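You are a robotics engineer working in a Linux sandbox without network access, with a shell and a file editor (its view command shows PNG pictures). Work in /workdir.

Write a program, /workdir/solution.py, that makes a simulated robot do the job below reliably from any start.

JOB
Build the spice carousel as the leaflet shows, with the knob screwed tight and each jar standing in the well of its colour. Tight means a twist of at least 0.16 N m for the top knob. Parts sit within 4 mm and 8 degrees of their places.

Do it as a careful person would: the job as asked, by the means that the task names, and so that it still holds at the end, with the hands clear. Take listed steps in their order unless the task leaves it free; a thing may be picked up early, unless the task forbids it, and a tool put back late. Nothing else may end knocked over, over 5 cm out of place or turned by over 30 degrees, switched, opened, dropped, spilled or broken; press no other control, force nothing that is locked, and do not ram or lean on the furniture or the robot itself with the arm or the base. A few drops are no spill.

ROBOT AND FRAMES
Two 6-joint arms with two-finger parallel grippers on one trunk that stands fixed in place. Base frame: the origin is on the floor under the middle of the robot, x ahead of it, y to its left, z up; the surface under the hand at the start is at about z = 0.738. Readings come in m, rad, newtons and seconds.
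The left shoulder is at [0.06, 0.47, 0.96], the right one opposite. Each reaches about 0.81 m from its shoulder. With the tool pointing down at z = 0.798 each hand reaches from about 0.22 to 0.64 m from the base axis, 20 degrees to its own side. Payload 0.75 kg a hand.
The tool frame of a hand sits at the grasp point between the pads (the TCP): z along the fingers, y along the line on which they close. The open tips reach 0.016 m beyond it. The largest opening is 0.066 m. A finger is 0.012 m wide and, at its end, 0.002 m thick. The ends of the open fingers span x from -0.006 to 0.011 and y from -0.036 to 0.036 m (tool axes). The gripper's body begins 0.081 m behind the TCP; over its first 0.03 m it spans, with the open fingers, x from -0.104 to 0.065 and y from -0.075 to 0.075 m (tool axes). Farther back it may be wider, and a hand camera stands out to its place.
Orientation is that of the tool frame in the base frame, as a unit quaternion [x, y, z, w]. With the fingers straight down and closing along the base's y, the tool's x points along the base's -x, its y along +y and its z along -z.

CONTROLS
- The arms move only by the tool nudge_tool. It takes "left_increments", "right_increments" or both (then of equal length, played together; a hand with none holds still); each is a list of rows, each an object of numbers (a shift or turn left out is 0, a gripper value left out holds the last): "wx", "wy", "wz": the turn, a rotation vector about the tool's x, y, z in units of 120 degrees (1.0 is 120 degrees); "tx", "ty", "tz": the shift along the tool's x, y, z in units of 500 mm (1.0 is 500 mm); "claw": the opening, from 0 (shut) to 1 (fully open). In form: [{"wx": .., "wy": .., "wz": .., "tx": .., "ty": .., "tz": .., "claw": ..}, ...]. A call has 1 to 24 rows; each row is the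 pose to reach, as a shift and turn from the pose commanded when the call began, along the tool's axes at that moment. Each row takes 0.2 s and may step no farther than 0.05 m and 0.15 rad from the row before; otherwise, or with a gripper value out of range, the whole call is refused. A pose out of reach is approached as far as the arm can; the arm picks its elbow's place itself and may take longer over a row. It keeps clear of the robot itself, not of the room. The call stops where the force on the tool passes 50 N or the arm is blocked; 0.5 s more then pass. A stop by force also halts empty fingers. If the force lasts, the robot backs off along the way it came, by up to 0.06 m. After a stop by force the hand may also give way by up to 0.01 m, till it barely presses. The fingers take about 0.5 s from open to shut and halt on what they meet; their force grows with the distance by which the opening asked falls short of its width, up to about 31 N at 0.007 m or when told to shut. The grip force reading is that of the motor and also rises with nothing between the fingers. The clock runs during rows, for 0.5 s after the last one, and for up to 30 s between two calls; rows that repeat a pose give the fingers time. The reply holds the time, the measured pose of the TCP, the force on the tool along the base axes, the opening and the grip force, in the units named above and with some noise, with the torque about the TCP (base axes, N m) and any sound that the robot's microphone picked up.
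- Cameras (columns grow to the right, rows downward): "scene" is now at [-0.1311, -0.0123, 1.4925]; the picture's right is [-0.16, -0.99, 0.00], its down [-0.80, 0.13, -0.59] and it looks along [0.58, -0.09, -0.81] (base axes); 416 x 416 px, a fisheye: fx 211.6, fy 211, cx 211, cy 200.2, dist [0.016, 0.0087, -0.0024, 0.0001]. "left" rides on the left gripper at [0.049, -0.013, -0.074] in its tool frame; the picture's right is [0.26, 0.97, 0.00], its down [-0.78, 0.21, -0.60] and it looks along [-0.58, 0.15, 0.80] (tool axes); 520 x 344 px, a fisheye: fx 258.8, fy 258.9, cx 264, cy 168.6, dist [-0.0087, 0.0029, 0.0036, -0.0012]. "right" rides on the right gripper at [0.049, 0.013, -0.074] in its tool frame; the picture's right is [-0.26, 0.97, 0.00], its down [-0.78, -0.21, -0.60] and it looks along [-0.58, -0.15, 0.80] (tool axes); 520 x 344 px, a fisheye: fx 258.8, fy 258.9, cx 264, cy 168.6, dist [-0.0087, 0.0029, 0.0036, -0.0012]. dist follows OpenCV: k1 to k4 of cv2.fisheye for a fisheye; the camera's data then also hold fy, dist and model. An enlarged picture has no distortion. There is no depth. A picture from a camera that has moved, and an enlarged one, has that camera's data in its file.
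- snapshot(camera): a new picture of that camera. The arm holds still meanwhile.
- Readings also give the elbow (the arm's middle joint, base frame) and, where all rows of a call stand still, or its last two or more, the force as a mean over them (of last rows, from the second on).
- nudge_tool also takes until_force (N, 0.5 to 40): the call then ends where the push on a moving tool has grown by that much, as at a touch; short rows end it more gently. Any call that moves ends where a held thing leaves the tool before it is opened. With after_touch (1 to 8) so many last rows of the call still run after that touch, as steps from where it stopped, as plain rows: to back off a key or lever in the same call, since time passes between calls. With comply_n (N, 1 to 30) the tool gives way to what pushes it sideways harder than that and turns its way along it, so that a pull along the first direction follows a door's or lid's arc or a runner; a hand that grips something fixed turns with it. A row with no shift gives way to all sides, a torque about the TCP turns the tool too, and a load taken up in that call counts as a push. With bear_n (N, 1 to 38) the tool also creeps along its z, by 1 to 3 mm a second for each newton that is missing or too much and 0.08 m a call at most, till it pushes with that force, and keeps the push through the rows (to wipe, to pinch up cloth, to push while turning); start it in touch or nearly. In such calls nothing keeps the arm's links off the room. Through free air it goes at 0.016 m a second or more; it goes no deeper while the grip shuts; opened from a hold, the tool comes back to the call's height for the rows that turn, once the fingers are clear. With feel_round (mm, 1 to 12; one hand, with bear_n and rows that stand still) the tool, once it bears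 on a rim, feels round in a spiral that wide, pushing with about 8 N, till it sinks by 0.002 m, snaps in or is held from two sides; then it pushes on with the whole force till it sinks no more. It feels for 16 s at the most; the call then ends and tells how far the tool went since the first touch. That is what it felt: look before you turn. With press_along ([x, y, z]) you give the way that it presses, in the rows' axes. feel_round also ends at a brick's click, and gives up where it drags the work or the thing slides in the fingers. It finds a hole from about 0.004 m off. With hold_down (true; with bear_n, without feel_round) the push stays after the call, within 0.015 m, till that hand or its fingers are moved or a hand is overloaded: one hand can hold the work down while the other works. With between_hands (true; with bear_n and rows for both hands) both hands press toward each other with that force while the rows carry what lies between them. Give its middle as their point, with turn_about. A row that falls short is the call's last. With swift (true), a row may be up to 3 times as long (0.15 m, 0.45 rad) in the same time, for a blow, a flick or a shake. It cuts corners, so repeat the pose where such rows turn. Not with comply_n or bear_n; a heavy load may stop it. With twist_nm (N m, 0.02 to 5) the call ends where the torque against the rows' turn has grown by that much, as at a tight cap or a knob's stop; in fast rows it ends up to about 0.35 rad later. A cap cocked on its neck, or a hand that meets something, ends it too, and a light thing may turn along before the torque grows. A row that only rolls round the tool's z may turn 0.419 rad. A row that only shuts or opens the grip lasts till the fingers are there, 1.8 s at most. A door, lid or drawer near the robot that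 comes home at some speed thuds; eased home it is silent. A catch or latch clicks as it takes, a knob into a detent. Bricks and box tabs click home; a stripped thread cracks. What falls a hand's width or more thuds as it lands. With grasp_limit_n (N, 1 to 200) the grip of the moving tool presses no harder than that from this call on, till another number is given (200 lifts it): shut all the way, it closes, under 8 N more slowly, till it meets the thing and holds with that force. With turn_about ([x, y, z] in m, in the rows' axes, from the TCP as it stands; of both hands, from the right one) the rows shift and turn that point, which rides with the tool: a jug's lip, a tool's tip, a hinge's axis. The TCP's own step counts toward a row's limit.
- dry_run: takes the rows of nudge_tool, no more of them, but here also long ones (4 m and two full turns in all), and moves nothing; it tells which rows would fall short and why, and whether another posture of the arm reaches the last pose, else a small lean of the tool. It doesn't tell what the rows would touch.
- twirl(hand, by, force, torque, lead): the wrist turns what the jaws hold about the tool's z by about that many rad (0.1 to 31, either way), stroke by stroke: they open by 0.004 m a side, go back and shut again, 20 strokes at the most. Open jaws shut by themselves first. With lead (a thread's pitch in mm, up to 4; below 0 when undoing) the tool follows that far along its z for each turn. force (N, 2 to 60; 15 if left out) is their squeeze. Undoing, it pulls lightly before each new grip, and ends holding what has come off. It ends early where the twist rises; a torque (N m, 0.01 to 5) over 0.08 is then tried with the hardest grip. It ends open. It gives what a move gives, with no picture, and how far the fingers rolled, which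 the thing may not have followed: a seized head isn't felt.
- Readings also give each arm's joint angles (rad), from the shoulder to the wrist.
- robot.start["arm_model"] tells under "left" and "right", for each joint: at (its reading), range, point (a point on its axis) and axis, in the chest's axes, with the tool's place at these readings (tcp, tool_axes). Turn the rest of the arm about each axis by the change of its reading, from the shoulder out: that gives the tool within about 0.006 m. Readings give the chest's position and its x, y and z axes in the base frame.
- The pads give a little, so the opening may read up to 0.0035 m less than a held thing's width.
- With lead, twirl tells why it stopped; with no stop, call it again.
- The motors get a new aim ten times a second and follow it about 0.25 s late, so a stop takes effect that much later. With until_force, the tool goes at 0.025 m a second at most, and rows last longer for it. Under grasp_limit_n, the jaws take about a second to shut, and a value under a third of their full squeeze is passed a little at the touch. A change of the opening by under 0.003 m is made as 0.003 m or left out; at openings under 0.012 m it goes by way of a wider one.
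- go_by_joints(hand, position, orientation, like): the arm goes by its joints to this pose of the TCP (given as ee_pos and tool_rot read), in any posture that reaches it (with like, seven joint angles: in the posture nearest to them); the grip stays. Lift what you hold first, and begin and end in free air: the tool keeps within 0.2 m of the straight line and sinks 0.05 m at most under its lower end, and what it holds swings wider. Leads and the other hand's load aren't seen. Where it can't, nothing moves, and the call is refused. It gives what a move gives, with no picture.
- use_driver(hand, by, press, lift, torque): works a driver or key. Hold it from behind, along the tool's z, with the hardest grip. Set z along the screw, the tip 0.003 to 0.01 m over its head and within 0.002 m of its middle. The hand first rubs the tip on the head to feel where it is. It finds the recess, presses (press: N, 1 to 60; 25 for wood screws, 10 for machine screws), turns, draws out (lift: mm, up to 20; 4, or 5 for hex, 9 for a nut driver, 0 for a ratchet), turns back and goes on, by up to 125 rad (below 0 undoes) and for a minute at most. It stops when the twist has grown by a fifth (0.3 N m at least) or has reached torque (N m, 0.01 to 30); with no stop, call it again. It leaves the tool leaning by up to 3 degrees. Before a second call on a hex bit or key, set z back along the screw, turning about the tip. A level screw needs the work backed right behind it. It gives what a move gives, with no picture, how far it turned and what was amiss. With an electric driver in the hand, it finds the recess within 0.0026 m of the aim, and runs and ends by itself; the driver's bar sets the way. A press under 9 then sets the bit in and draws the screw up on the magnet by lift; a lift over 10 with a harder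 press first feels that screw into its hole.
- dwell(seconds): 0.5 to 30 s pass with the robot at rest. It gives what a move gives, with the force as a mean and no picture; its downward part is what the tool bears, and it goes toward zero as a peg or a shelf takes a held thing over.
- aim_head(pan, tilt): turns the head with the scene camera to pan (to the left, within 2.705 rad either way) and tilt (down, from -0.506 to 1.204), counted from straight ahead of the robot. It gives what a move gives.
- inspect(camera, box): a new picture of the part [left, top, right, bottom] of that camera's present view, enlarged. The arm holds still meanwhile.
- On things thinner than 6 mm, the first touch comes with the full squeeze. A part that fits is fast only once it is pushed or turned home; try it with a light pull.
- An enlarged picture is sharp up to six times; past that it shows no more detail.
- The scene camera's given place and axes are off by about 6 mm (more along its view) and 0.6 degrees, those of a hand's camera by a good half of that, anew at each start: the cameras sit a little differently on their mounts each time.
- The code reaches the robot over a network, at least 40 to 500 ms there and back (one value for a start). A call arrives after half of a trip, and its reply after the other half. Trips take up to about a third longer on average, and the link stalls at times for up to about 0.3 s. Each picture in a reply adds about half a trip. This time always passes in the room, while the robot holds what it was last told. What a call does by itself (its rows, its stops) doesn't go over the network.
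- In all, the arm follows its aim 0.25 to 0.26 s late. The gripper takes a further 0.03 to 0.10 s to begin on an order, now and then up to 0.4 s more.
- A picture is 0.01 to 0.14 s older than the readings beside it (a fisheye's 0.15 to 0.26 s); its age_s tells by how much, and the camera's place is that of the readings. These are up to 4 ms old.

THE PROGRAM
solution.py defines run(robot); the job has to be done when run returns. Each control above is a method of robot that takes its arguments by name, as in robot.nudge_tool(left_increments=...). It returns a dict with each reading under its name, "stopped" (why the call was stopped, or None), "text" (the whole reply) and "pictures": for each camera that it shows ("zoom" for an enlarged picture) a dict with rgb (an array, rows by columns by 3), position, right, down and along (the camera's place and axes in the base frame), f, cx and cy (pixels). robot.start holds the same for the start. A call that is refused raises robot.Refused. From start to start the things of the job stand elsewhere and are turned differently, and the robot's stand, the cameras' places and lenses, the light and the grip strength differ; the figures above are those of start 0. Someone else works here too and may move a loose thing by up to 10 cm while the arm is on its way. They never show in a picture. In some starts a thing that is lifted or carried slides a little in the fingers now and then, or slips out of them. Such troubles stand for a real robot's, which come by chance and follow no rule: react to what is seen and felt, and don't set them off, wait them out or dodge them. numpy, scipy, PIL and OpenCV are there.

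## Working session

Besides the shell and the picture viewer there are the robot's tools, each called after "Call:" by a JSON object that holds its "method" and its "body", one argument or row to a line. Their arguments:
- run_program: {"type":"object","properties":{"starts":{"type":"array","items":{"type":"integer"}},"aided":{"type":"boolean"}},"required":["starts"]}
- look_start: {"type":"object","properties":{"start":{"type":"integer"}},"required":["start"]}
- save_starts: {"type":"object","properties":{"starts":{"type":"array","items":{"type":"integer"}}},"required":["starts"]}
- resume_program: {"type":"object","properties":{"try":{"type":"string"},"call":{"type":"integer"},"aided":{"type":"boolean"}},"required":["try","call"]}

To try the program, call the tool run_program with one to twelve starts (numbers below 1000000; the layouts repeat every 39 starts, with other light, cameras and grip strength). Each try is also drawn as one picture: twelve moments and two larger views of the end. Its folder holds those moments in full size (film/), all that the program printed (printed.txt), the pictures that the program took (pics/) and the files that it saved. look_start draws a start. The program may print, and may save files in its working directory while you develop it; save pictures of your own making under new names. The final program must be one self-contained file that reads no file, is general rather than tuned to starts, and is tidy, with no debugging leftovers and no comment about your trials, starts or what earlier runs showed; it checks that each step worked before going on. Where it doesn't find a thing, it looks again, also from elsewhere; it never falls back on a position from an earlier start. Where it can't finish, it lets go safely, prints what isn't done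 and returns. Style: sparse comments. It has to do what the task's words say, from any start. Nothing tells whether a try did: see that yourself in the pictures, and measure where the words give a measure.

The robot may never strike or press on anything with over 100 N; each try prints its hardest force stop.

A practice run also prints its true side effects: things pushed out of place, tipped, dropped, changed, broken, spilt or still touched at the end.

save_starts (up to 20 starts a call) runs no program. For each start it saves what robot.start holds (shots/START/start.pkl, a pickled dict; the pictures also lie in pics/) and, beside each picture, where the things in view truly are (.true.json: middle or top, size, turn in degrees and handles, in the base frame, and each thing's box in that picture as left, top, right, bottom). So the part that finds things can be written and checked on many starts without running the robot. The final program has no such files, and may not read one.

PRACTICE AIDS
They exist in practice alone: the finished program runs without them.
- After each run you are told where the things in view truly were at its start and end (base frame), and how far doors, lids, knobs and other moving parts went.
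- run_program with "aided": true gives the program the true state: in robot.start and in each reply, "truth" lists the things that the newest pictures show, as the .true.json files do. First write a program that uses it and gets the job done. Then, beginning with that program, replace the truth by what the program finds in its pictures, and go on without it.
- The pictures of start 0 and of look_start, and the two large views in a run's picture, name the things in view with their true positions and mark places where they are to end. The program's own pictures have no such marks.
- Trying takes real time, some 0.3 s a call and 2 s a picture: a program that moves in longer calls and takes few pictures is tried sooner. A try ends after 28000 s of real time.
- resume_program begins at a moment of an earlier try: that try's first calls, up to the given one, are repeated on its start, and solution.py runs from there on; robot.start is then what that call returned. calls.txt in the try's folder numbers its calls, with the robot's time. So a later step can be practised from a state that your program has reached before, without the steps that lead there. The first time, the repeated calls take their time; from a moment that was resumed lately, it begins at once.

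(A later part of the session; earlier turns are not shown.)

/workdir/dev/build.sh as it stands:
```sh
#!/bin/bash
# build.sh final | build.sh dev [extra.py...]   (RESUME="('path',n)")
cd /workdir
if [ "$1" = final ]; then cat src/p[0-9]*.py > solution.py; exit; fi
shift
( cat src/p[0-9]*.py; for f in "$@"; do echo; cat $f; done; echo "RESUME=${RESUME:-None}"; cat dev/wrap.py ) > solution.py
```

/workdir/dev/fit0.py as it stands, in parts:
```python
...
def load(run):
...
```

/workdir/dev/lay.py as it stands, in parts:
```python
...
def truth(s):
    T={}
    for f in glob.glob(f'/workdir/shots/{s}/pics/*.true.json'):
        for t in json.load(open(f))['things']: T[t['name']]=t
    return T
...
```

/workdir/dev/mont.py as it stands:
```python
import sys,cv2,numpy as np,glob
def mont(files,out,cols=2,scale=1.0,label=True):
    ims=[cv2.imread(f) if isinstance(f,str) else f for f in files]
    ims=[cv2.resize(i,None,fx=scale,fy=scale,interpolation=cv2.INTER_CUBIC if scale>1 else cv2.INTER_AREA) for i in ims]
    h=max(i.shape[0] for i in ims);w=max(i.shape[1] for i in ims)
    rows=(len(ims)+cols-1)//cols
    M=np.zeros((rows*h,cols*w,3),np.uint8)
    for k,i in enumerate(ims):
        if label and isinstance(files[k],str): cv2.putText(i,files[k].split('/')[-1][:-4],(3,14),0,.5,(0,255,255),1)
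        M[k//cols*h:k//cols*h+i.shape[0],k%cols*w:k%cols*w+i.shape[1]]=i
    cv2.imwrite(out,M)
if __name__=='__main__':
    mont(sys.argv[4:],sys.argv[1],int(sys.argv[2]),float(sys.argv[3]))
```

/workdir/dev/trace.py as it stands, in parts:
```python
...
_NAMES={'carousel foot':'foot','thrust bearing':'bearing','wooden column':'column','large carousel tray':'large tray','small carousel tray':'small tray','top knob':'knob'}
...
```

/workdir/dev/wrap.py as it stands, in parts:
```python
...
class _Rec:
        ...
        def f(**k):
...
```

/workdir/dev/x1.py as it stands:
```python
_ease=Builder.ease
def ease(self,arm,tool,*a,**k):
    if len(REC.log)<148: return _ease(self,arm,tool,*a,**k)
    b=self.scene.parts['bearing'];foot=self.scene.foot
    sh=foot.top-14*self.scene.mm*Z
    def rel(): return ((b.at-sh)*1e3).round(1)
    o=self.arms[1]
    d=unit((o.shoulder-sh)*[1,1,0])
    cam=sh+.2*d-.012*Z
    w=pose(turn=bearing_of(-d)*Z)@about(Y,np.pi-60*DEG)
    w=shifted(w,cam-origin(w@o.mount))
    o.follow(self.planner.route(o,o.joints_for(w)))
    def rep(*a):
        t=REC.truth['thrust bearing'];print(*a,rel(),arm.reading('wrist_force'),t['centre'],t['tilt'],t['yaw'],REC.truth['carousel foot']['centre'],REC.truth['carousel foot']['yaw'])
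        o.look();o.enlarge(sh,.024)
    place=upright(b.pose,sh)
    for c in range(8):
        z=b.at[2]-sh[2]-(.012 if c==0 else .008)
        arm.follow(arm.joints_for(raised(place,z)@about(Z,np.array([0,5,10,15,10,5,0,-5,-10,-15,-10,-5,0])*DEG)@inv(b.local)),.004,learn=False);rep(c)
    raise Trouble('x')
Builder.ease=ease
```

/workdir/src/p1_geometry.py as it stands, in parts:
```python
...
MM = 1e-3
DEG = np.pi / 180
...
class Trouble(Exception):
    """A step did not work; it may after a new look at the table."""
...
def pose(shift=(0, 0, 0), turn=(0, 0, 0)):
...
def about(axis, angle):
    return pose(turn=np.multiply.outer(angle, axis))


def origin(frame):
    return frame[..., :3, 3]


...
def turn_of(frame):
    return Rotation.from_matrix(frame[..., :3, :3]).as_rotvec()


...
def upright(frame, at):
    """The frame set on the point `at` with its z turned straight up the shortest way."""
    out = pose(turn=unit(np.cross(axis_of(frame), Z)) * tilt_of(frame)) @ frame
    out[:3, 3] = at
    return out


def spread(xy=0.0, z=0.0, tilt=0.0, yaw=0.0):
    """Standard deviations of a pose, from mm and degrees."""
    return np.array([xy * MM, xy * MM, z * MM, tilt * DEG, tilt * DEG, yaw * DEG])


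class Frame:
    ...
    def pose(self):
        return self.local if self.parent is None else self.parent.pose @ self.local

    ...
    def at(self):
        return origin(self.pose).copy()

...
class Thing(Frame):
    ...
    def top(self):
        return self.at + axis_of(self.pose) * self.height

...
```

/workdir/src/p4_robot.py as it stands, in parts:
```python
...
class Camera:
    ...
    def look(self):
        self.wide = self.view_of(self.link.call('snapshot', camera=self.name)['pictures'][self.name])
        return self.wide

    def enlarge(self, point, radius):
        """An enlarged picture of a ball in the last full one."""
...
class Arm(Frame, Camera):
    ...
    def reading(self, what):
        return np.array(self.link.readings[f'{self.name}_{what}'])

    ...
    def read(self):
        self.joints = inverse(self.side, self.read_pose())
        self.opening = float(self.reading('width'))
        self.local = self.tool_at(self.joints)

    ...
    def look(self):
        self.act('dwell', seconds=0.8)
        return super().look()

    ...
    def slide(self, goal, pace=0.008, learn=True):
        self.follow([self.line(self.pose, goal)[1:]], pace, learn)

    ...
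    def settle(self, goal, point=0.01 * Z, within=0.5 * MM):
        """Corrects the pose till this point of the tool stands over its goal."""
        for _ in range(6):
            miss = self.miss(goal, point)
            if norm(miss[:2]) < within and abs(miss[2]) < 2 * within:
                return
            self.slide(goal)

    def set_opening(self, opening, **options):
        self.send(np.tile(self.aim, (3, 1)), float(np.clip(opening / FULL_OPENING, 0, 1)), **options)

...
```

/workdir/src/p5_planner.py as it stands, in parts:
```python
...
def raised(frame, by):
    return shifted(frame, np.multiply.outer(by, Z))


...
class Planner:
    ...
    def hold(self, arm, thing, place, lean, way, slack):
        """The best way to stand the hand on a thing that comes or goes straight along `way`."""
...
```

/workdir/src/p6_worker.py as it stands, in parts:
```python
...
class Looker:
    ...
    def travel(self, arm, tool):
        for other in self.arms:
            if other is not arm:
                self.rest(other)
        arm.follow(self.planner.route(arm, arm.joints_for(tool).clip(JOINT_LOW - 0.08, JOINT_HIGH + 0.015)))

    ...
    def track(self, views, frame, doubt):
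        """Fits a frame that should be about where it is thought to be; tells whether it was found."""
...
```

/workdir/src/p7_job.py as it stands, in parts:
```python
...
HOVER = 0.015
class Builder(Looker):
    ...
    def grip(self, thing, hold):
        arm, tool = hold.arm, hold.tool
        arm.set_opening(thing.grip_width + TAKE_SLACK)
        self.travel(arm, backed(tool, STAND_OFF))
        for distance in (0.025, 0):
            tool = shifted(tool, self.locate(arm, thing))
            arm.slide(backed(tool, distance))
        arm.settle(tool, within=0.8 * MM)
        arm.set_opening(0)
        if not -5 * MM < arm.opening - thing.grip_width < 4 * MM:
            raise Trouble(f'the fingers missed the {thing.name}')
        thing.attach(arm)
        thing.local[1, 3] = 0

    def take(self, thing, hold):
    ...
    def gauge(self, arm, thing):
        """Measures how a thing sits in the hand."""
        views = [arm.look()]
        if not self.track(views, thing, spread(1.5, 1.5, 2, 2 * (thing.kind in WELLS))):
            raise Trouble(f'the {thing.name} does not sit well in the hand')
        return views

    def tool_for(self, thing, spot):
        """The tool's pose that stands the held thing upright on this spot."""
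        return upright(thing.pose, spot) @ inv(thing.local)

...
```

Call:
{"method": "resume_program", "body": {
  "try": "012_start1",
  "call": 148,
  "aided": true
}}

```text
start 1: the program ran to its end; ended at 432 s after 42 calls; force stops 0; side effects: carousel bearing is still touched; picture: runs/020_start1/film.png
truly, at the start (base frame, m): carousel foot middle [0.429, 0.017, 0.846], turned -89.0 degrees; thrust bearing middle [0.356, -0.128, 0.749], turned -5.0 degrees; wooden column middle [0.454, -0.15, 0.774], turned 131.0 degrees; paprika jar middle [0.427, 0.228, 0.776], turned 166.0 degrees; turmeric jar middle [0.301, -0.367, 0.776], turned 144.0 degrees; oregano jar middle [0.332, 0.442, 0.776], turned -11.0 degrees; cumin jar middle [0.269, -0.161, 0.776], turned 26.0 degrees; ginger jar middle [0.566, -0.121, 0.776], turned 147.0 degrees; large carousel tray middle [0.601, 0.416, 0.76], turned -118.0 degrees; cayenne jar middle [0.315, 0.009, 0.776], turned -104.0 degrees; sumac jar middle [0.538, 0.126, 0.776], turned -13.0 degrees; cloves jar middle [0.564, 0.231, 0.776], turned 66.0 degrees; nutmeg jar middle [0.322, 0.373, 0.776], turned -107.0 degrees; small carousel tray middle [0.463, -0.267, 0.781], turned 83.0 degrees; top knob middle [0.347, 0.21, 0.754], turned -124.0 degrees; leaflet middle [0.746, -0.028, 0.877], turned -91.0 degrees
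truly, at the end (base frame, m): carousel foot middle [0.332, 0.015, 0.846], turned -70.0 degrees; thrust bearing middle [0.331, 0.014, 0.93], turned -96.0 degrees; wooden column middle [0.454, -0.15, 0.774], turned 131.0 degrees; paprika jar middle [0.427, 0.228, 0.776], turned 166.0 degrees; turmeric jar middle [0.301, -0.367, 0.776], turned 144.0 degrees; oregano jar middle [0.332, 0.442, 0.776], turned -11.0 degrees; cumin jar middle [0.269, -0.161, 0.776], turned 26.0 degrees; ginger jar middle [0.566, -0.121, 0.776], turned 147.0 degrees; large carousel tray middle [0.601, 0.416, 0.76], turned -118.0 degrees; cayenne jar middle [0.301, -0.257, 0.776], turned -123.0 degrees; sumac jar middle [0.538, 0.126, 0.776], turned -13.0 degrees; cloves jar middle [0.564, 0.231, 0.776], turned 66.0 degrees; nutmeg jar middle [0.322, 0.373, 0.776], turned -107.0 degrees; small carousel tray middle [0.463, -0.267, 0.781], turned 83.0 degrees; top knob middle [0.347, 0.21, 0.754], turned -124.0 degrees; leaflet middle [0.746, -0.028, 0.877], turned -91.0 degrees
0 [ 1.4  0.8 -1.7] [ 9.3 -8.3  2.4] [0.327, 0.012, 0.937] 2 -96.0 [0.328, 0.012, 0.846] -85.0
1 [ 2.   1.  -2.8] [ 9.1 -5.7  2.8] [0.328, 0.012, 0.936] 2 -96.0 [0.328, 0.012, 0.846] -81.0
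2 [ 3.7  1.8 -4.1] [ 9.9 -7.6  2.8] [0.33, 0.013, 0.934] 2 -96.0 [0.33, 0.013, 0.846] -82.0
3 [ 4.7  2.6 -5.1] [10.4 -6.6  3.1] [0.331, 0.014, 0.933] 2 -96.0 [0.331, 0.014, 0.846] -81.0
4 [ 5.2  3.9 -5.9] [ 9.8 -5.9  3.1] [0.331, 0.015, 0.933] 2 -96.0 [0.332, 0.015, 0.846] -77.0
5 [ 6.4  3.2 -6.8] [10.  -6.2  3.1] [0.332, 0.014, 0.932] 2 -96.0 [0.333, 0.015, 0.846] -76.0
6 [ 4.5  2.3 -7.7] [ 8.3 -4.8  3. ] [0.33, 0.013, 0.931] 2 -97.0 [0.331, 0.014, 0.846] -72.0
7 [ 5.4  3.1 -8.8] [10.3 -5.8  2.4] [0.332, 0.014, 0.93] 2 -97.0 [0.332, 0.015, 0.846] -70.0
[('build', 1457), ('bring', 1450), ('thread_on', 1384), ('ease', 1535)] Trouble('x')
calls 190 cpu 31
```

```bash
cd /workdir && python3 - <<'E'
s=open('dev/x1.py').read()
s=s.replace("range(8)","range(14)").replace("(.012 if c==0 else .008)","(.02 if c==0 else .014)").replace("o.look();o.enlarge(sh,.024)","if a[0] in (3,6,'open'): o.look();o.enlarge(sh,.03)")
s=s.replace("    raise Trouble('x')","    arm.set_opening(.05);arm.look();rep('open')\n    raise Trouble('x')")
open('dev/x1.py','w').write(s)
E
RESUME="('/workdir/runs/012_start1/log.pkl',148)" dev/build.sh dev dev/trace.py dev/x1.py
```

```text
(no output)
```

Call:
{"method": "resume_program", "body": {
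  "try": "012_start1",
  "call": 148,
  "aided": true
}}

```text
start 1: the program ran to its end; ended at 477 s after 42 calls; force stops 0; side effects: none; picture: runs/021_start1/film.png
truly, at the start (base frame, m): carousel foot middle [0.429, 0.017, 0.846], turned -89.0 degrees; thrust bearing middle [0.356, -0.128, 0.749], turned -5.0 degrees; wooden column middle [0.454, -0.15, 0.774], turned 131.0 degrees; paprika jar middle [0.427, 0.228, 0.776], turned 166.0 degrees; turmeric jar middle [0.301, -0.367, 0.776], turned 144.0 degrees; oregano jar middle [0.332, 0.442, 0.776], turned -11.0 degrees; cumin jar middle [0.269, -0.161, 0.776], turned 26.0 degrees; ginger jar middle [0.566, -0.121, 0.776], turned 147.0 degrees; large carousel tray middle [0.601, 0.416, 0.76], turned -118.0 degrees; cayenne jar middle [0.315, 0.009, 0.776], turned -104.0 degrees; sumac jar middle [0.538, 0.126, 0.776], turned -13.0 degrees; cloves jar middle [0.564, 0.231, 0.776], turned 66.0 degrees; nutmeg jar middle [0.322, 0.373, 0.776], turned -107.0 degrees; small carousel tray middle [0.463, -0.267, 0.781], turned 83.0 degrees; top knob middle [0.347, 0.21, 0.754], turned -124.0 degrees; leaflet middle [0.746, -0.028, 0.877], turned -91.0 degrees
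truly, at the end (base frame, m): carousel foot middle [0.334, 0.013, 0.846], turned -70.0 degrees; thrust bearing middle [0.334, 0.013, 0.914], turned -97.0 degrees; wooden column middle [0.454, -0.15, 0.774], turned 131.0 degrees; paprika jar middle [0.427, 0.228, 0.776], turned 166.0 degrees; turmeric jar middle [0.301, -0.367, 0.776], turned 144.0 degrees; oregano jar middle [0.332, 0.442, 0.776], turned -11.0 degrees; cumin jar middle [0.269, -0.161, 0.776], turned 26.0 degrees; ginger jar middle [0.566, -0.121, 0.776], turned 147.0 degrees; large carousel tray middle [0.601, 0.416, 0.76], turned -118.0 degrees; cayenne jar middle [0.301, -0.257, 0.776], turned -123.0 degrees; sumac jar middle [0.538, 0.126, 0.776], turned -13.0 degrees; cloves jar middle [0.564, 0.231, 0.776], turned 66.0 degrees; nutmeg jar middle [0.322, 0.373, 0.776], turned -107.0 degrees; small carousel tray middle [0.463, -0.267, 0.781], turned 83.0 degrees; top knob middle [0.347, 0.21, 0.754], turned -124.0 degrees; leaflet middle [0.746, -0.028, 0.877], turned -91.0 degrees
0 [ 4.7  1.3 -3.4] [ 8.5 -5.8  6.5] [0.331, 0.012, 0.935] 2 -95.0 [0.331, 0.012, 0.846] -87.0
1 [ 8.6  4.2 -5.3] [ 9.5 -5.   5.4] [0.335, 0.015, 0.933] 2 -95.0 [0.335, 0.016, 0.846] -87.0
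2 [ 3.9  0.2 -6.5] [ 8.5 -5.8  5.3] [0.33, 0.011, 0.932] 2 -96.0 [0.33, 0.012, 0.846] -81.0
3 [ 4.3  1.1 -8.4] [ 9.4 -5.4  4.9] [0.33, 0.012, 0.93] 2 -96.0 [0.331, 0.013, 0.846] -81.0
4 [ 3.9 -0.3 -9.8] [ 8.9 -6.9  5.3] [0.33, 0.011, 0.929] 2 -96.0 [0.33, 0.011, 0.846] -78.0
5 [  6.1   0.5 -11.5] [ 9.3 -7.7  5.9] [0.332, 0.012, 0.927] 2 -96.0 [0.333, 0.012, 0.846] -80.0
6 [  7.6   2.5 -13.3] [ 9.7 -5.   5.3] [0.334, 0.014, 0.925] 2 -96.0 [0.334, 0.014, 0.846] -79.0
7 [  8.5   2.8 -14.8] [ 8.6 -3.7  7.2] [0.335, 0.014, 0.924] 2 -96.0 [0.335, 0.015, 0.846] -78.0
8 [  9.2   4.6 -16.3] [10.7 -5.4  5.3] [0.335, 0.016, 0.922] 2 -96.0 [0.336, 0.016, 0.846] -78.0
9 [  6.7   2.4 -18. ] [ 8.8 -4.4  6.9] [0.333, 0.014, 0.921] 2 -97.0 [0.333, 0.014, 0.846] -73.0
10 [  9.3   3.3 -19.8] [ 9.5 -4.1  5.4] [0.336, 0.014, 0.919] 2 -97.0 [0.336, 0.015, 0.846] -75.0
11 [  8.6   4.6 -21.4] [ 9.2 -2.6  7. ] [0.335, 0.016, 0.917] 2 -97.0 [0.335, 0.016, 0.846] -72.0
12 [  5.8   1.2 -23.2] [ 8.  -4.9  5.5] [0.332, 0.012, 0.916] 3 -97.0 [0.332, 0.013, 0.846] -68.0
13 [  7.8   1.7 -24.9] [ 9.4 -6.1  4.5] [0.334, 0.013, 0.914] 3 -97.0 [0.334, 0.013, 0.846] -70.0
open [  7.6   2.  -24.9] [-2.2  1.8  0.1] [0.334, 0.013, 0.914] 3 -97.0 [0.334, 0.013, 0.846] -70.0
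[('build', 1457), ('bring', 1450), ('thread_on', 1384), ('ease', 1536)] Trouble('x')
calls 190 cpu 30
```

```bash
cd /workdir && cat > dev/x2.py <<'E'
STEPS=('column',)
def thread_on(self,b,hold):
    scene, arm, foot = self.scene, hold.arm, self.scene.foot
    sh=foot.top-14*self.scene.mm*Z
    nm={v:k for k,v in _NAMES.items()}[b.name]
    def rep(*a):
        t=REC.truth[nm];f=REC.truth['carousel foot'];print(*a,((b.at-sh)*1e3).round(1),arm.reading('wrist_force'),t['centre'],t['tilt'],f['centre'],f['yaw'])
    self.travel(arm, raised(hold.tool, foot.top[2] + HOVER - origin(hold.place)[2]))
    views = self.gauge(arm, b)
    self.track(views, foot, spread(1))
    arm.slide(self.tool_for(b, foot.top + 8 * MM * Z))
    tool = self.tool_for(b, foot.top + 4 * MM * Z)
    arm.settle(tool, origin(b.local));rep()
    for c in range(14):
        arm.slide(raised(tool,arm.at[2]-origin(tool)[2]-.008-.001*c),.003,learn=False);rep(c)
    self.gauge(arm,b)
    raise Trouble('x')
Builder.thread_on=thread_on
E
RESUME="('/workdir/runs/012_start1/log.pkl',121)" dev/build.sh dev dev/trace.py dev/x2.py
```

```text
(no output)
```

Call:
{"method": "resume_program", "body": {
  "try": "012_start1",
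  "call": 121,
  "aided": true
}}

```text
start 1: the program ran to its end; ended at 353 s after 40 calls; force stops 0; side effects: carousel column is still touched; picture: runs/022_start1/film.png
truly, at the start (base frame, m): carousel foot middle [0.429, 0.017, 0.846], turned -89.0 degrees; thrust bearing middle [0.356, -0.128, 0.749], turned -5.0 degrees; wooden column middle [0.454, -0.15, 0.774], turned 131.0 degrees; paprika jar middle [0.427, 0.228, 0.776], turned 166.0 degrees; turmeric jar middle [0.301, -0.367, 0.776], turned 144.0 degrees; oregano jar middle [0.332, 0.442, 0.776], turned -11.0 degrees; cumin jar middle [0.269, -0.161, 0.776], turned 26.0 degrees; ginger jar middle [0.566, -0.121, 0.776], turned 147.0 degrees; large carousel tray middle [0.601, 0.416, 0.76], turned -118.0 degrees; cayenne jar middle [0.315, 0.009, 0.776], turned -104.0 degrees; sumac jar middle [0.538, 0.126, 0.776], turned -13.0 degrees; cloves jar middle [0.564, 0.231, 0.776], turned 66.0 degrees; nutmeg jar middle [0.322, 0.373, 0.776], turned -107.0 degrees; small carousel tray middle [0.463, -0.267, 0.781], turned 83.0 degrees; top knob middle [0.347, 0.21, 0.754], turned -124.0 degrees; leaflet middle [0.746, -0.028, 0.877], turned -91.0 degrees
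truly, at the end (base frame, m): carousel foot middle [0.324, 0.015, 0.846], turned -90.0 degrees; thrust bearing middle [0.356, -0.128, 0.749], turned -5.0 degrees; wooden column middle [0.324, 0.016, 0.838], turned 126.0 degrees; paprika jar middle [0.427, 0.228, 0.776], turned 166.0 degrees; turmeric jar middle [0.301, -0.367, 0.776], turned 144.0 degrees; oregano jar middle [0.332, 0.442, 0.776], turned -11.0 degrees; cumin jar middle [0.269, -0.161, 0.776], turned 26.0 degrees; ginger jar middle [0.566, -0.121, 0.776], turned 147.0 degrees; large carousel tray middle [0.601, 0.416, 0.76], turned -118.0 degrees; cayenne jar middle [0.301, -0.257, 0.776], turned -123.0 degrees; sumac jar middle [0.538, 0.126, 0.776], turned -13.0 degrees; cloves jar middle [0.564, 0.231, 0.776], turned 66.0 degrees; nutmeg jar middle [0.322, 0.373, 0.776], turned -107.0 degrees; small carousel tray middle [0.463, -0.267, 0.781], turned 83.0 degrees; top knob middle [0.347, 0.21, 0.754], turned -124.0 degrees; leaflet middle [0.746, -0.028, 0.877], turned -91.0 degrees
[-0.5  0.5 17.2] [1.1 1.  3.5] [0.329, 0.012, 0.981] 2 [0.327, 0.012, 0.846] -85.0
0 [-0.4  1.1 12.1] [0.5 0.3 3.5] [0.329, 0.013, 0.976] 2 [0.327, 0.012, 0.846] -85.0
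1 [0.1 1.  4.5] [0.6 1.3 4.2] [0.329, 0.013, 0.968] 2 [0.327, 0.012, 0.846] -85.0
2 [ 0.3  3.5 -0.2] [1.3 2.3 7.6] [0.329, 0.014, 0.963] 4 [0.327, 0.012, 0.846] -85.0
3 [-0.1  2.9 -7.5] [2.2 3.1 4.5] [0.328, 0.013, 0.956] 5 [0.327, 0.012, 0.846] -85.0
4 [  0.3   3.8 -13.7] [1.  1.3 9.6] [0.328, 0.014, 0.95] 5 [0.328, 0.012, 0.846] -85.0
5 [  1.    5.4 -17.4] [ 1.6  2.5 12.1] [0.329, 0.015, 0.946] 4 [0.328, 0.013, 0.847] -85.0
6 [  1.1   5.  -20.7] [1.2 0.1 9.9] [0.329, 0.015, 0.943] 4 [0.328, 0.013, 0.847] -85.0
7 [  0.9   3.7 -31.9] [ 0.6 -0.5  6.2] [0.329, 0.015, 0.932] 3 [0.328, 0.013, 0.847] -85.0
8 [ -0.8   3.5 -44.6] [0.2 0.1 4.8] [0.327, 0.015, 0.919] 2 [0.327, 0.014, 0.847] -87.0
9 [ -1.7   2.2 -58.3] [-0.6 -1.1  4.3] [0.326, 0.014, 0.906] 1 [0.326, 0.014, 0.847] -87.0
10 [ -2.4   2.2 -73.3] [-0.2 -1.   3.1] [0.326, 0.014, 0.89] 1 [0.326, 0.014, 0.847] -88.0
11 [ -2.3   1.9 -90.1] [-0.6 -0.5  3.2] [0.326, 0.014, 0.874] 1 [0.325, 0.014, 0.846] -88.0
12 [  -2.8    2.6 -108.1] [-1.5 -1.1  5. ] [0.325, 0.015, 0.856] 1 [0.325, 0.015, 0.847] -88.0
13 [  -3.9    3.4 -125.6] [-1.4 -0.6  4.1] [0.324, 0.016, 0.838] 1 [0.324, 0.015, 0.846] -90.0
[('build', 1457), ('bring', 1450), ('thread_on', 1532)] Trouble('x')
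calls 161 cpu 29
```

```bash
cd /workdir && cp dev/x1.py dev/x3.py && python3 - <<'E'
s=open('dev/x3.py').read()
s=s.replace("    raise Trouble('x')","""    arm.set_opening(0)
    for c,(ax,an) in enumerate([(1,3),(1,6),(1,0),(1,-3),(1,-6),(1,0),(0,3),(0,6),(0,0),(0,-3),(0,-6),(0,0)]):
        y=arm.pose[:3,1];ax=y if ax else np.cross(y,Z)
        p=pose(b.at-.005*Z)@about(ax,an*DEG)@pose(-sh)@place
        arm.slide(p@inv(b.local),.004,learn=False);rep(an,(turn_of(b.pose@inv(place))/DEG).round(1))
    raise Trouble('x')""")
open('dev/x3.py','w').write(s)
E
RESUME="('/workdir/runs/021_start1/log.pkl',190)" dev/build.sh dev dev/trace.py dev/x3.py; tail -3 runs/021_start1/calls.txt | cut -c1-150
```

```text
188 476.9 s dwell
189 477.0 s snapshot
190 477.1 s inspect
```

Call:
{"method": "resume_program", "body": {
  "try": "021_start1",
  "call": 190,
  "aided": true
}}

```text
start 1: the program ran to its end; ended at 526 s after 25 calls; force stops 0; side effects: carousel bearing is still touched; picture: runs/023_start1/film.png
truly, at the start (base frame, m): carousel foot middle [0.429, 0.017, 0.846], turned -89.0 degrees; thrust bearing middle [0.356, -0.128, 0.749], turned -5.0 degrees; wooden column middle [0.454, -0.15, 0.774], turned 131.0 degrees; paprika jar middle [0.427, 0.228, 0.776], turned 166.0 degrees; turmeric jar middle [0.301, -0.367, 0.776], turned 144.0 degrees; oregano jar middle [0.332, 0.442, 0.776], turned -11.0 degrees; cumin jar middle [0.269, -0.161, 0.776], turned 26.0 degrees; ginger jar middle [0.566, -0.121, 0.776], turned 147.0 degrees; large carousel tray middle [0.601, 0.416, 0.76], turned -118.0 degrees; cayenne jar middle [0.315, 0.009, 0.776], turned -104.0 degrees; sumac jar middle [0.538, 0.126, 0.776], turned -13.0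 degrees; cloves jar middle [0.564, 0.231, 0.776], turned 66.0 degrees; nutmeg jar middle [0.322, 0.373, 0.776], turned -107.0 degrees; small carousel tray middle [0.463, -0.267, 0.781], turned 83.0 degrees; top knob middle [0.347, 0.21, 0.754], turned -124.0 degrees; leaflet middle [0.746, -0.028, 0.877], turned -91.0 degrees
truly, at the end (base frame, m): carousel foot middle [0.335, 0.013, 0.846], turned -70.0 degrees; thrust bearing middle [0.335, 0.013, 0.913], turned -97.0 degrees; wooden column middle [0.454, -0.15, 0.774], turned 131.0 degrees; paprika jar middle [0.427, 0.228, 0.776], turned 166.0 degrees; turmeric jar middle [0.301, -0.367, 0.776], turned 144.0 degrees; oregano jar middle [0.332, 0.442, 0.776], turned -11.0 degrees; cumin jar middle [0.269, -0.161, 0.776], turned 26.0 degrees; ginger jar middle [0.566, -0.121, 0.776], turned 147.0 degrees; large carousel tray middle [0.601, 0.416, 0.76], turned -118.0 degrees; cayenne jar middle [0.301, -0.257, 0.776], turned -123.0 degrees; sumac jar middle [0.538, 0.126, 0.776], turned -13.0 degrees; cloves jar middle [0.564, 0.231, 0.776], turned 66.0 degrees; nutmeg jar middle [0.322, 0.373, 0.776], turned -107.0 degrees; small carousel tray middle [0.463, -0.267, 0.781], turned 83.0 degrees; top knob middle [0.347, 0.21, 0.754], turned -124.0 degrees; leaflet middle [0.746, -0.028, 0.877], turned -91.0 degrees
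11, 0.929] 2 -96.0 [0.33, 0.011, 0.846] -78.0
5 [  6.1   0.5 -11.5] [ 9.3 -7.7  5.9] [0.332, 0.012, 0.927] 2 -96.0 [0.333, 0.012, 0.846] -80.0
6 [  7.6   2.5 -13.3] [ 9.7 -5.   5.3] [0.334, 0.014, 0.925] 2 -96.0 [0.334, 0.014, 0.846] -79.0
7 [  8.5   2.8 -14.8] [ 8.6 -3.7  7.2] [0.335, 0.014, 0.924] 2 -96.0 [0.335, 0.015, 0.846] -78.0
8 [  9.2   4.6 -16.3] [10.7 -5.4  5.3] [0.335, 0.016, 0.922] 2 -96.0 [0.336, 0.016, 0.846] -78.0
9 [  6.7   2.4 -18. ] [ 8.8 -4.4  6.9] [0.333, 0.014, 0.921] 2 -97.0 [0.333, 0.014, 0.846] -73.0
10 [  9.3   3.3 -19.8] [ 9.5 -4.1  5.4] [0.336, 0.014, 0.919] 2 -97.0 [0.336, 0.015, 0.846] -75.0
11 [  8.6   4.6 -21.4] [ 9.2 -2.6  7. ] [0.335, 0.016, 0.917] 2 -97.0 [0.335, 0.016, 0.846] -72.0
12 [  5.8   1.2 -23.2] [ 8.  -4.9  5.5] [0.332, 0.012, 0.916] 3 -97.0 [0.332, 0.013, 0.846] -68.0
13 [  7.8   1.7 -24.9] [ 9.4 -6.1  4.5] [0.334, 0.013, 0.914] 3 -97.0 [0.334, 0.013, 0.846] -70.0
open [  7.6   2.  -24.9] [-2.2  1.8  0.1] [0.334, 0.013, 0.914] 3 -97.0 [0.334, 0.013, 0.846] -70.0
3 [ 1.9 -1.9  0.3] [  8.3   2.1 -25. ] [-11.2   8.8   5.3] [0.334, 0.013, 0.914] 4 -97.0 [0.334, 0.013, 0.846] -70.0
6 [ 4.1 -3.1  0.2] [  8.7   2.1 -24.8] [-4.3  7.6  7.9] [0.335, 0.013, 0.914] 6 -96.0 [0.335, 0.013, 0.846] -70.0
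0 [-0.2 -0.5 -0.2] [  8.2   1.9 -25.2] [ 0.6 -0.4  6.2] [0.335, 0.013, 0.913] 2 -97.0 [0.335, 0.013, 0.846] -70.0
-3 [-2.7  1.5 -0.2] [  8.3   1.9 -25.6] [-0.5  0.9  6.5] [0.335, 0.013, 0.913] 2 -97.0 [0.335, 0.013, 0.846] -70.0
-6 [-4.7  3.4 -0.1] [  8.1   1.9 -25.7] [ 0.4 -0.7  7.4] [0.335, 0.013, 0.913] 5 -97.0 [0.335, 0.013, 0.846] -70.0
0 [-0.3 -0.   0.1] [  8.3   2.3 -25.7] [ 0.7 -0.8 -1.8] [0.335, 0.013, 0.913] 1 -97.0 [0.335, 0.013, 0.846] -70.0
3 [-2.1 -2.   0.3] [  8.7   2.3 -25.6] [ 9.7 -8.1  1.3] [0.335, 0.013, 0.913] 4 -97.0 [0.335, 0.013, 0.846] -70.0
6 [-3.7 -4.4  0.6] [  8.8   2.2 -25.6] [ 5.7 -5.5  0.8] [0.335, 0.013, 0.913] 7 -97.0 [0.335, 0.013, 0.846] -70.0
0 [-0.6 -0.7 -0.1] [  8.9   2.2 -26. ] [-8.8  8.5  5.4] [0.335, 0.013, 0.913] 2 -97.0 [0.335, 0.013, 0.846] -70.0
-3 [ 1.   1.7 -0. ] [  8.7   2.3 -26.1] [-9.3  8.1  7. ] [0.335, 0.013, 0.913] 2 -97.0 [0.335, 0.013, 0.846] -70.0
-6 [ 2.9  4.  -0.1] [  8.2   2.7 -26.4] [-8.5  8.3  4.6] [0.335, 0.013, 0.913] 4 -97.0 [0.335, 0.013, 0.846] -70.0
0 [-0.4 -0.1  0.3] [  8.6   2.4 -26.2] [ 9.3 -8.3  0.4] [0.335, 0.013, 0.913] 1 -97.0 [0.335, 0.013, 0.846] -70.0
[('build', 1457), ('bring', 1450), ('thread_on', 1384), ('ease', 1541)] Trouble('x')
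calls 215 cpu 28
```

```bash
cd /workdir && sed -i "s/STEPS=('column',)/STEPS=('bearing',)/; s/-.008-.001\*c/-.008-.003*c/; s/range(14)/range(10)/" dev/x2.py && dev/build.sh dev dev/trace.py dev/x2.py; python3 - <<'E'
import json,glob
for s in range(39):
    d=json.load(open(glob.glob(f'/workdir/shots/{s}/pics/*scene*.true.json')[0]))
    L=[v for v in d.values() if isinstance(v,list)][0]
    print(s,round([t for t in L if t['name']=='carousel foot'][0]['size'][2]/.2185,2),end='; ')
E
```

```text
0 1.02; 1 0.93; 2 0.94; 3 0.93; 4 1.04; 5 0.97; 6 1.04; 7 0.97; 8 0.94; 9 0.99; 10 0.98; 11 1.0; 12 1.07; 13 0.93; 14 1.0; 15 1.03; 16 0.92; 17 0.97; 18 0.92; 19 1.03; 20 0.94; 21 1.01; 22 1.03; 23 1.03; 24 1.07; 25 1.07; 26 1.02; 27 1.02; 28 0.97; 29 1.0; 30 0.96; 31 0.97; 32 0.94; 33 0.98; 34 1.05; 35 1.08; 36 0.92; 37 0.93; 38 1.06; 
```

Call:
{"method": "run_program", "body": {
  "starts": [0,2,3],
  "aided": true
}}

```text
start 0: the program ran to its end; ended at 454 s after 206 calls; force stops 0; side effects: carousel bearing is still touched; picture: runs/024_start0/film.png
truly, at the start (base frame, m): carousel foot middle [0.467, -0.098, 0.85], turned -1.0 degrees; thrust bearing middle [0.664, -0.144, 0.743], turned -122.0 degrees; wooden column middle [0.458, -0.339, 0.77], turned 70.0 degrees; paprika jar middle [0.287, 0.285, 0.773], turned -64.0 degrees; turmeric jar middle [0.366, -0.416, 0.773], turned -15.0 degrees; oregano jar middle [0.454, 0.275, 0.773], turned 34.0 degrees; cumin jar middle [0.438, -0.263, 0.773], turned 155.0 degrees; ginger jar middle [0.325, -0.12, 0.773], turned 64.0 degrees; large carousel tray middle [0.471, 0.108, 0.756], turned -84.0 degrees; cayenne jar middle [0.518, -0.293, 0.773], turned -88.0 degrees; sumac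 jar middle [0.59, -0.031, 0.773], turned 81.0 degrees; cloves jar middle [0.299, -0.026, 0.773], turned 138.0 degrees; nutmeg jar middle [0.308, 0.138, 0.773], turned -50.0 degrees; small carousel tray middle [0.536, -0.483, 0.778], turned 25.0 degrees; top knob middle [0.318, -0.233, 0.749], turned 163.0 degrees
truly, at the end (base frame, m): carousel foot middle [0.35, -0.051, 0.85], turned -14.0 degrees; thrust bearing middle [0.351, -0.05, 0.947], turned -140.0 degrees; wooden column middle [0.458, -0.339, 0.77], turned 70.0 degrees; paprika jar middle [0.287, 0.285, 0.773], turned -64.0 degrees; turmeric jar middle [0.366, -0.416, 0.773], turned -15.0 degrees; oregano jar middle [0.454, 0.275, 0.773], turned 34.0 degrees; cumin jar middle [0.438, -0.263, 0.773], turned 155.0 degrees; ginger jar middle [0.624, -0.257, 0.773], turned 34.0 degrees; large carousel tray middle [0.471, 0.108, 0.756], turned -84.0 degrees; cayenne jar middle [0.518, -0.293, 0.773], turned -88.0 degrees; sumac jar middle [0.59, -0.031, 0.773], turned 81.0 degrees; cloves jar middle [0.646, 0.139, 0.773], turned 165.0 degrees; nutmeg jar middle [0.308, 0.138, 0.773], turned -50.0 degrees; small carousel tray middle [0.536, -0.483, 0.778], turned 25.0 degrees; top knob middle [0.318, -0.233, 0.749], turned 163.0 degrees
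[ 0.9  0.3 18.2] [ 3.8 12.1 -1.7] [0.352, -0.054, 0.968] 1 [0.349, -0.052, 0.85] -14.0
0 [-1.1  1.1 10.3] [-0.5  0.7  1.7] [0.35, -0.053, 0.96] 1 [0.349, -0.052, 0.85] -14.0
1 [-2.1  1.9  1.8] [-2.5 -5.5  4.1] [0.35, -0.052, 0.952] 1 [0.349, -0.052, 0.85] -14.0
2 [-1.9  2.5 -0.1] [-6.2 -0.6 15.9] [0.349, -0.052, 0.95] 2 [0.349, -0.052, 0.85] -14.0
3 [-1.9  2.8 -0.2] [-7.6 -7.7 19.1] [0.349, -0.052, 0.95] 2 [0.349, -0.052, 0.85] -14.0
4 [-1.5  3.1 -0.5] [-7.5 -8.8 19.8] [0.35, -0.051, 0.949] 2 [0.349, -0.052, 0.85] -14.0
5 [-1.2  3.9 -1.9] [-8.6 -8.5 20.4] [0.35, -0.051, 0.948] 3 [0.349, -0.052, 0.85] -14.0
6 [-0.8  4.3 -1.9] [-8.3 -7.3 26.4] [0.35, -0.051, 0.948] 3 [0.35, -0.051, 0.85] -14.0
7 [-0.8  4.3 -2. ] [ -9.7 -13.9  25. ] [0.35, -0.051, 0.948] 3 [0.35, -0.051, 0.85] -14.0
8 [-0.3  4.8 -2.2] [-11.2 -14.2  29.9] [0.351, -0.05, 0.948] 4 [0.35, -0.051, 0.85] -14.0
9 [-0.3  4.8 -2.8] [-11.  -15.6  29.2] [0.351, -0.05, 0.947] 4 [0.35, -0.051, 0.85] -14.0
[('build', 1457), ('bring', 1450), ('thread_on', 1532)] Trouble('x')
calls 206 cpu 31

start 2: the program ran to its end; ended at 470 s after 211 calls; force stops 0; side effects: carousel bearing is still touched; picture: runs/024_start2/film.png
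truly, at the start (base frame, m): carousel foot middle [0.469, 0.103, 0.843], turned -172.0 degrees; wooden column middle [0.547, -0.007, 0.77], turned 61.0 degrees; paprika jar middle [0.302, 0.534, 0.772], turned -24.0 degrees; turmeric jar middle [0.372, -0.164, 0.772], turned -35.0 degrees; oregano jar middle [0.422, 0.504, 0.772], turned 111.0 degrees; cumin jar middle [0.377, -0.305, 0.772], turned -155.0 degrees; ginger jar middle [0.327, -0.025, 0.772], turned -3.0 degrees; large carousel tray middle [0.572, 0.463, 0.756], turned 170.0 degrees; cayenne jar middle [0.478, -0.116, 0.772], turned 26.0 degrees; sumac jar middle [0.353, 0.246, 0.772], turned 169.0 degrees; cloves jar middle [0.333, 0.112, 0.772], turned 83.0 degrees; nutmeg jar middle [0.509, 0.334, 0.772], turned 99.0 degrees; small carousel tray middle [0.624, -0.224, 0.777], turned 0.0 degrees; top knob middle [0.483, -0.046, 0.75], turned 39.0 degrees; leaflet middle [0.77, 0.097, 0.873], turned -85.0 degrees
truly, at the end (base frame, m): carousel foot middle [0.365, 0.033, 0.844], turned -173.0 degrees; thrust bearing middle [0.366, 0.031, 0.928], turned 142.0 degrees; wooden column middle [0.547, -0.007, 0.77], turned 61.0 degrees; paprika jar middle [0.302, 0.534, 0.772], turned -24.0 degrees; turmeric jar middle [0.372, -0.164, 0.772], turned -35.0 degrees; oregano jar middle [0.422, 0.504, 0.772], turned 111.0 degrees; cumin jar middle [0.377, -0.305, 0.772], turned -155.0 degrees; ginger jar middle [0.35, -0.094, 0.772], turned -12.0 degrees; large carousel tray middle [0.572, 0.463, 0.756], turned 170.0 degrees; cayenne jar middle [0.478, -0.116, 0.772], turned 26.0 degrees; sumac jar middle [0.353, 0.246, 0.772], turned 169.0 degrees; cloves jar middle [0.385, 0.352, 0.772], turned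 113.0 degrees; nutmeg jar middle [0.509, 0.334, 0.772], turned 99.0 degrees; small carousel tray middle [0.624, -0.224, 0.777], turned 0.0 degrees; top knob middle [0.483, -0.046, 0.75], turned 39.0 degrees; leaflet middle [0.77, 0.097, 0.873], turned -85.0 degrees
[-2.2 -2.8 17.5] [  3.4 -11.5  -1.6] [0.364, 0.035, 0.953] 0 [0.364, 0.036, 0.843] -172.0
0 [-3.1 -1.8  8.4] [ 0.1 -1.5  2.4] [0.363, 0.036, 0.944] 0 [0.364, 0.036, 0.843] -172.0
1 [-2.5 -2.1  0.6] [-2.3  5.6  7. ] [0.363, 0.035, 0.937] 0 [0.364, 0.036, 0.843] -172.0
2 [-1.5 -2.8 -1.4] [-6.2  5.1 15.1] [0.364, 0.035, 0.934] 1 [0.364, 0.035, 0.843] -172.0
3 [-0.7 -4.2 -1.3] [-5.1  3.8 19.4] [0.365, 0.034, 0.935] 2 [0.364, 0.035, 0.843] -172.0
4 [-0.8 -4.1 -1.5] [-5.   3.2 21. ] [0.365, 0.034, 0.935] 2 [0.364, 0.035, 0.843] -172.0
5 [-0.7 -4.4 -2.4] [-6.3  6.4 21.2] [0.365, 0.033, 0.934] 2 [0.364, 0.034, 0.843] -172.0
6 [-0.5 -4.8 -3.4] [-6.3  4.7 24.3] [0.365, 0.033, 0.933] 3 [0.365, 0.034, 0.844] -172.0
7 [ 0.5 -6.1 -3.1] [-6.8  9.7 25.1] [0.366, 0.032, 0.933] 3 [0.365, 0.034, 0.844] -173.0
8 [ 0.4 -5.9 -4.4] [-6.7  7.7 26.6] [0.366, 0.032, 0.932] 3 [0.365, 0.034, 0.844] -173.0
9 [ 0.9 -6.3 -7.5] [-7.5  8.  27.4] [0.366, 0.031, 0.929] 3 [0.365, 0.033, 0.844] -173.0
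[('build', 1457), ('bring', 1450), ('thread_on', 1532)] Trouble('x')
calls 211 cpu 31

start 3: the program ran to its end; ended at 285 s after 132 calls; force stops 0; side effects: none; picture: runs/024_start3/film.png
truly, at the start (base frame, m): carousel foot middle [0.48, -0.062, 0.836], turned -109.0 degrees; thrust bearing middle [0.347, -0.013, 0.739], turned 65.0 degrees; wooden column middle [0.502, -0.252, 0.763], turned -82.0 degrees; paprika jar middle [0.333, 0.294, 0.766], turned -123.0 degrees; turmeric jar middle [0.31, -0.479, 0.766], turned -117.0 degrees; oregano jar middle [0.619, 0.269, 0.766], turned 64.0 degrees; cumin jar middle [0.38, -0.262, 0.766], turned -115.0 degrees; ginger jar middle [0.286, -0.157, 0.766], turned 104.0 degrees; large carousel tray middle [0.528, 0.132, 0.75], turned -178.0 degrees; cayenne jar middle [0.417, -0.172, 0.766], turned 152.0 degrees; sumac jar middle [0.588, -0.151, 0.766], turned -21.0 degrees; cloves jar middle [0.32, 0.103, 0.766], turned -146.0 degrees; nutmeg jar middle [0.558, 0.303, 0.766], turned 178.0 degrees; small carousel tray middle [0.484, -0.45, 0.771], turned 126.0 degrees; top knob middle [0.361, -0.125, 0.743], turned -161.0 degrees
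truly, at the end (base frame, m): carousel foot middle [0.506, -0.149, 0.836], turned -124.0 degrees; thrust bearing middle [0.446, 0.279, 0.739], turned 74.0 degrees; wooden column middle [0.502, -0.252, 0.763], turned -82.0 degrees; paprika jar middle [0.333, 0.294, 0.766], turned -123.0 degrees; turmeric jar middle [0.31, -0.479, 0.766], turned -117.0 degrees; oregano jar middle [0.619, 0.269, 0.766], turned 64.0 degrees; cumin jar middle [0.38, -0.262, 0.766], turned -115.0 degrees; ginger jar middle [0.286, -0.157, 0.766], turned 104.0 degrees; large carousel tray middle [0.528, 0.132, 0.75], turned -178.0 degrees; cayenne jar middle [0.417, -0.172, 0.766], turned 152.0 degrees; sumac jar middle [0.588, -0.151, 0.766], turned -21.0 degrees; cloves jar middle [0.327, 0.149, 0.766], turned -135.0 degrees; nutmeg jar middle [0.558, 0.303, 0.766], turned 178.0 degrees; small carousel tray middle [0.484, -0.45, 0.771], turned 126.0 degrees; top knob middle [0.361, -0.125, 0.743], turned -161.0 degrees; leaflet middle [0.772, -0.053, 0.867], turned -97.0 degrees
[('build', 1455), ('place_foot', 1366), ('grip', 1289), ('locate', 1281)] Trouble('the foot is no longer where it was')
calls 132 cpu 27
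```

```bash
cd /workdir && ls runs/021_start1/pics/*.png | tail -3; python3 dev/mont.py dev/m.png 2 1.3 $(ls runs/021_start1/pics/*.png | tail -2); ls runs/00[2-9]*/pics/*zoom.png | head -50 | tr '\n' ' '
```

```text
runs/021_start1/pics/227_left.png
runs/021_start1/pics/229_right.png
runs/021_start1/pics/230_zoom.png
runs/004_start0/pics/004_zoom.png runs/004_start0/pics/005_zoom.png runs/004_start0/pics/006_zoom.png runs/004_start0/pics/007_zoom.png runs/005_start0/pics/005_zoom.png runs/005_start0/pics/006_zoom.png runs/005_start0/pics/007_zoom.png runs/005_start0/pics/008_zoom.png runs/005_start0/pics/009_zoom.png runs/005_start0/pics/010_zoom.png runs/005_start0/pics/011_zoom.png runs/005_start1/pics/005_zoom.png runs/005_start1/pics/006_zoom.png runs/005_start1/pics/007_zoom.png runs/005_start1/pics/008_zoom.png runs/005_start1/pics/009_zoom.png runs/005_start1/pics/010_zoom.png runs/005_start1/pics/011_zoom.png runs/006_start0/pics/007_zoom.png runs/006_start0/pics/010_zoom.png runs/006_start0/pics/012_zoom.png runs/006_start0/pics/014_zoom.png runs/006_start0/pics/015_zoom.png runs/006_start0/pics/020_zoom.png runs/006_start0/pics/021_zoom.png runs/007_start0/pics/008_zoom.png runs/007_start0/pics/009_zoom.png runs/007_start0/pics/010_zoom.png runs/007_start0/pics/011_zoom.png runs/007_start0/pics/012_zoom.png runs/007_start0/pics/013_zoom.png runs/007_start0/pics/014_zoom.png runs/007_start0/pics/015_zoom.png runs/007_start5/pics/008_zoom.png runs/007_start5/pics/009_zoom.png runs/007_start5/pics/010_zoom.png runs/007_start5/pics/011_zoom.png runs/007_start5/pics/012_zoom.png runs/007_start5/pics/013_zoom.png runs/007_start5/pics/014_zoom.png runs/007_start5/pics/015_zoom.png runs/007_start9/pics/008_zoom.png runs/007_start9/pics/009_zoom.png runs/007_start9/pics/010_zoom.png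 runs/007_start9/pics/011_zoom.png runs/007_start9/pics/012_zoom.png runs/007_start9/pics/013_zoom.png runs/007_start9/pics/014_zoom.png runs/007_start9/pics/015_zoom.png runs/009_start9/pics/018_zoom.png 
```

View /workdir/dev/m.png

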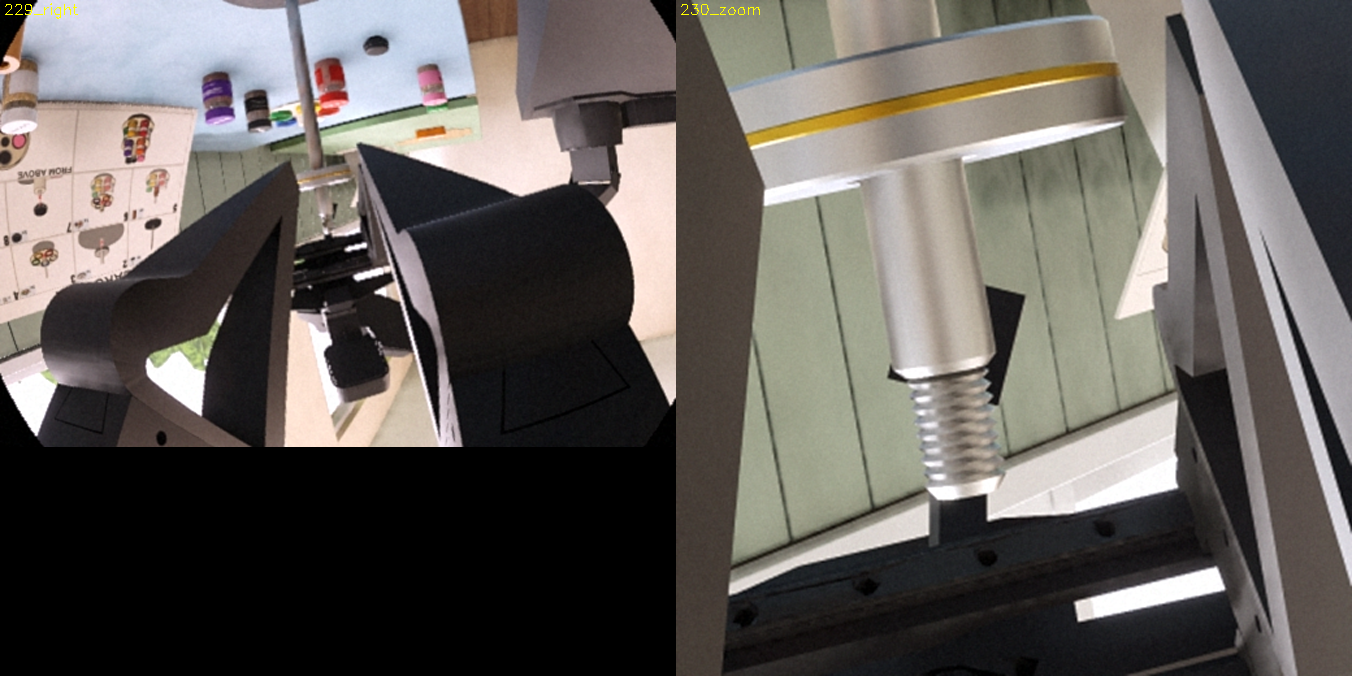

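```bash
cd /workdir && cp dev/x1.py dev/x3.py && python3 - <<'E'
s=open('dev/x3.py').read()
s=s.replace("print(*a,rel()","len(REC.log)>186 and print(*a,rel()").replace("a[0] in (3,6,'open')","a[0] in (3,6,'open',40)")
s=s.replace("    raise Trouble('x')","""    arm.set_opening(0);place=upright(b.pose,b.at)
    for d in (15,20,25,28,31,34,37,40,40,40,40,40,40,40):
        arm.slide(raised(place,b.at[2]-origin(place)[2]-d*MM)@inv(b.local),.004,learn=False);rep(d)
    raise Trouble('x')""")
open('dev/x3.py','w').write(s)
E
RESUME="('/workdir/runs/021_start1/log.pkl',190)" dev/build.sh dev dev/trace.py dev/x3.py
```

```text
(no output)
```

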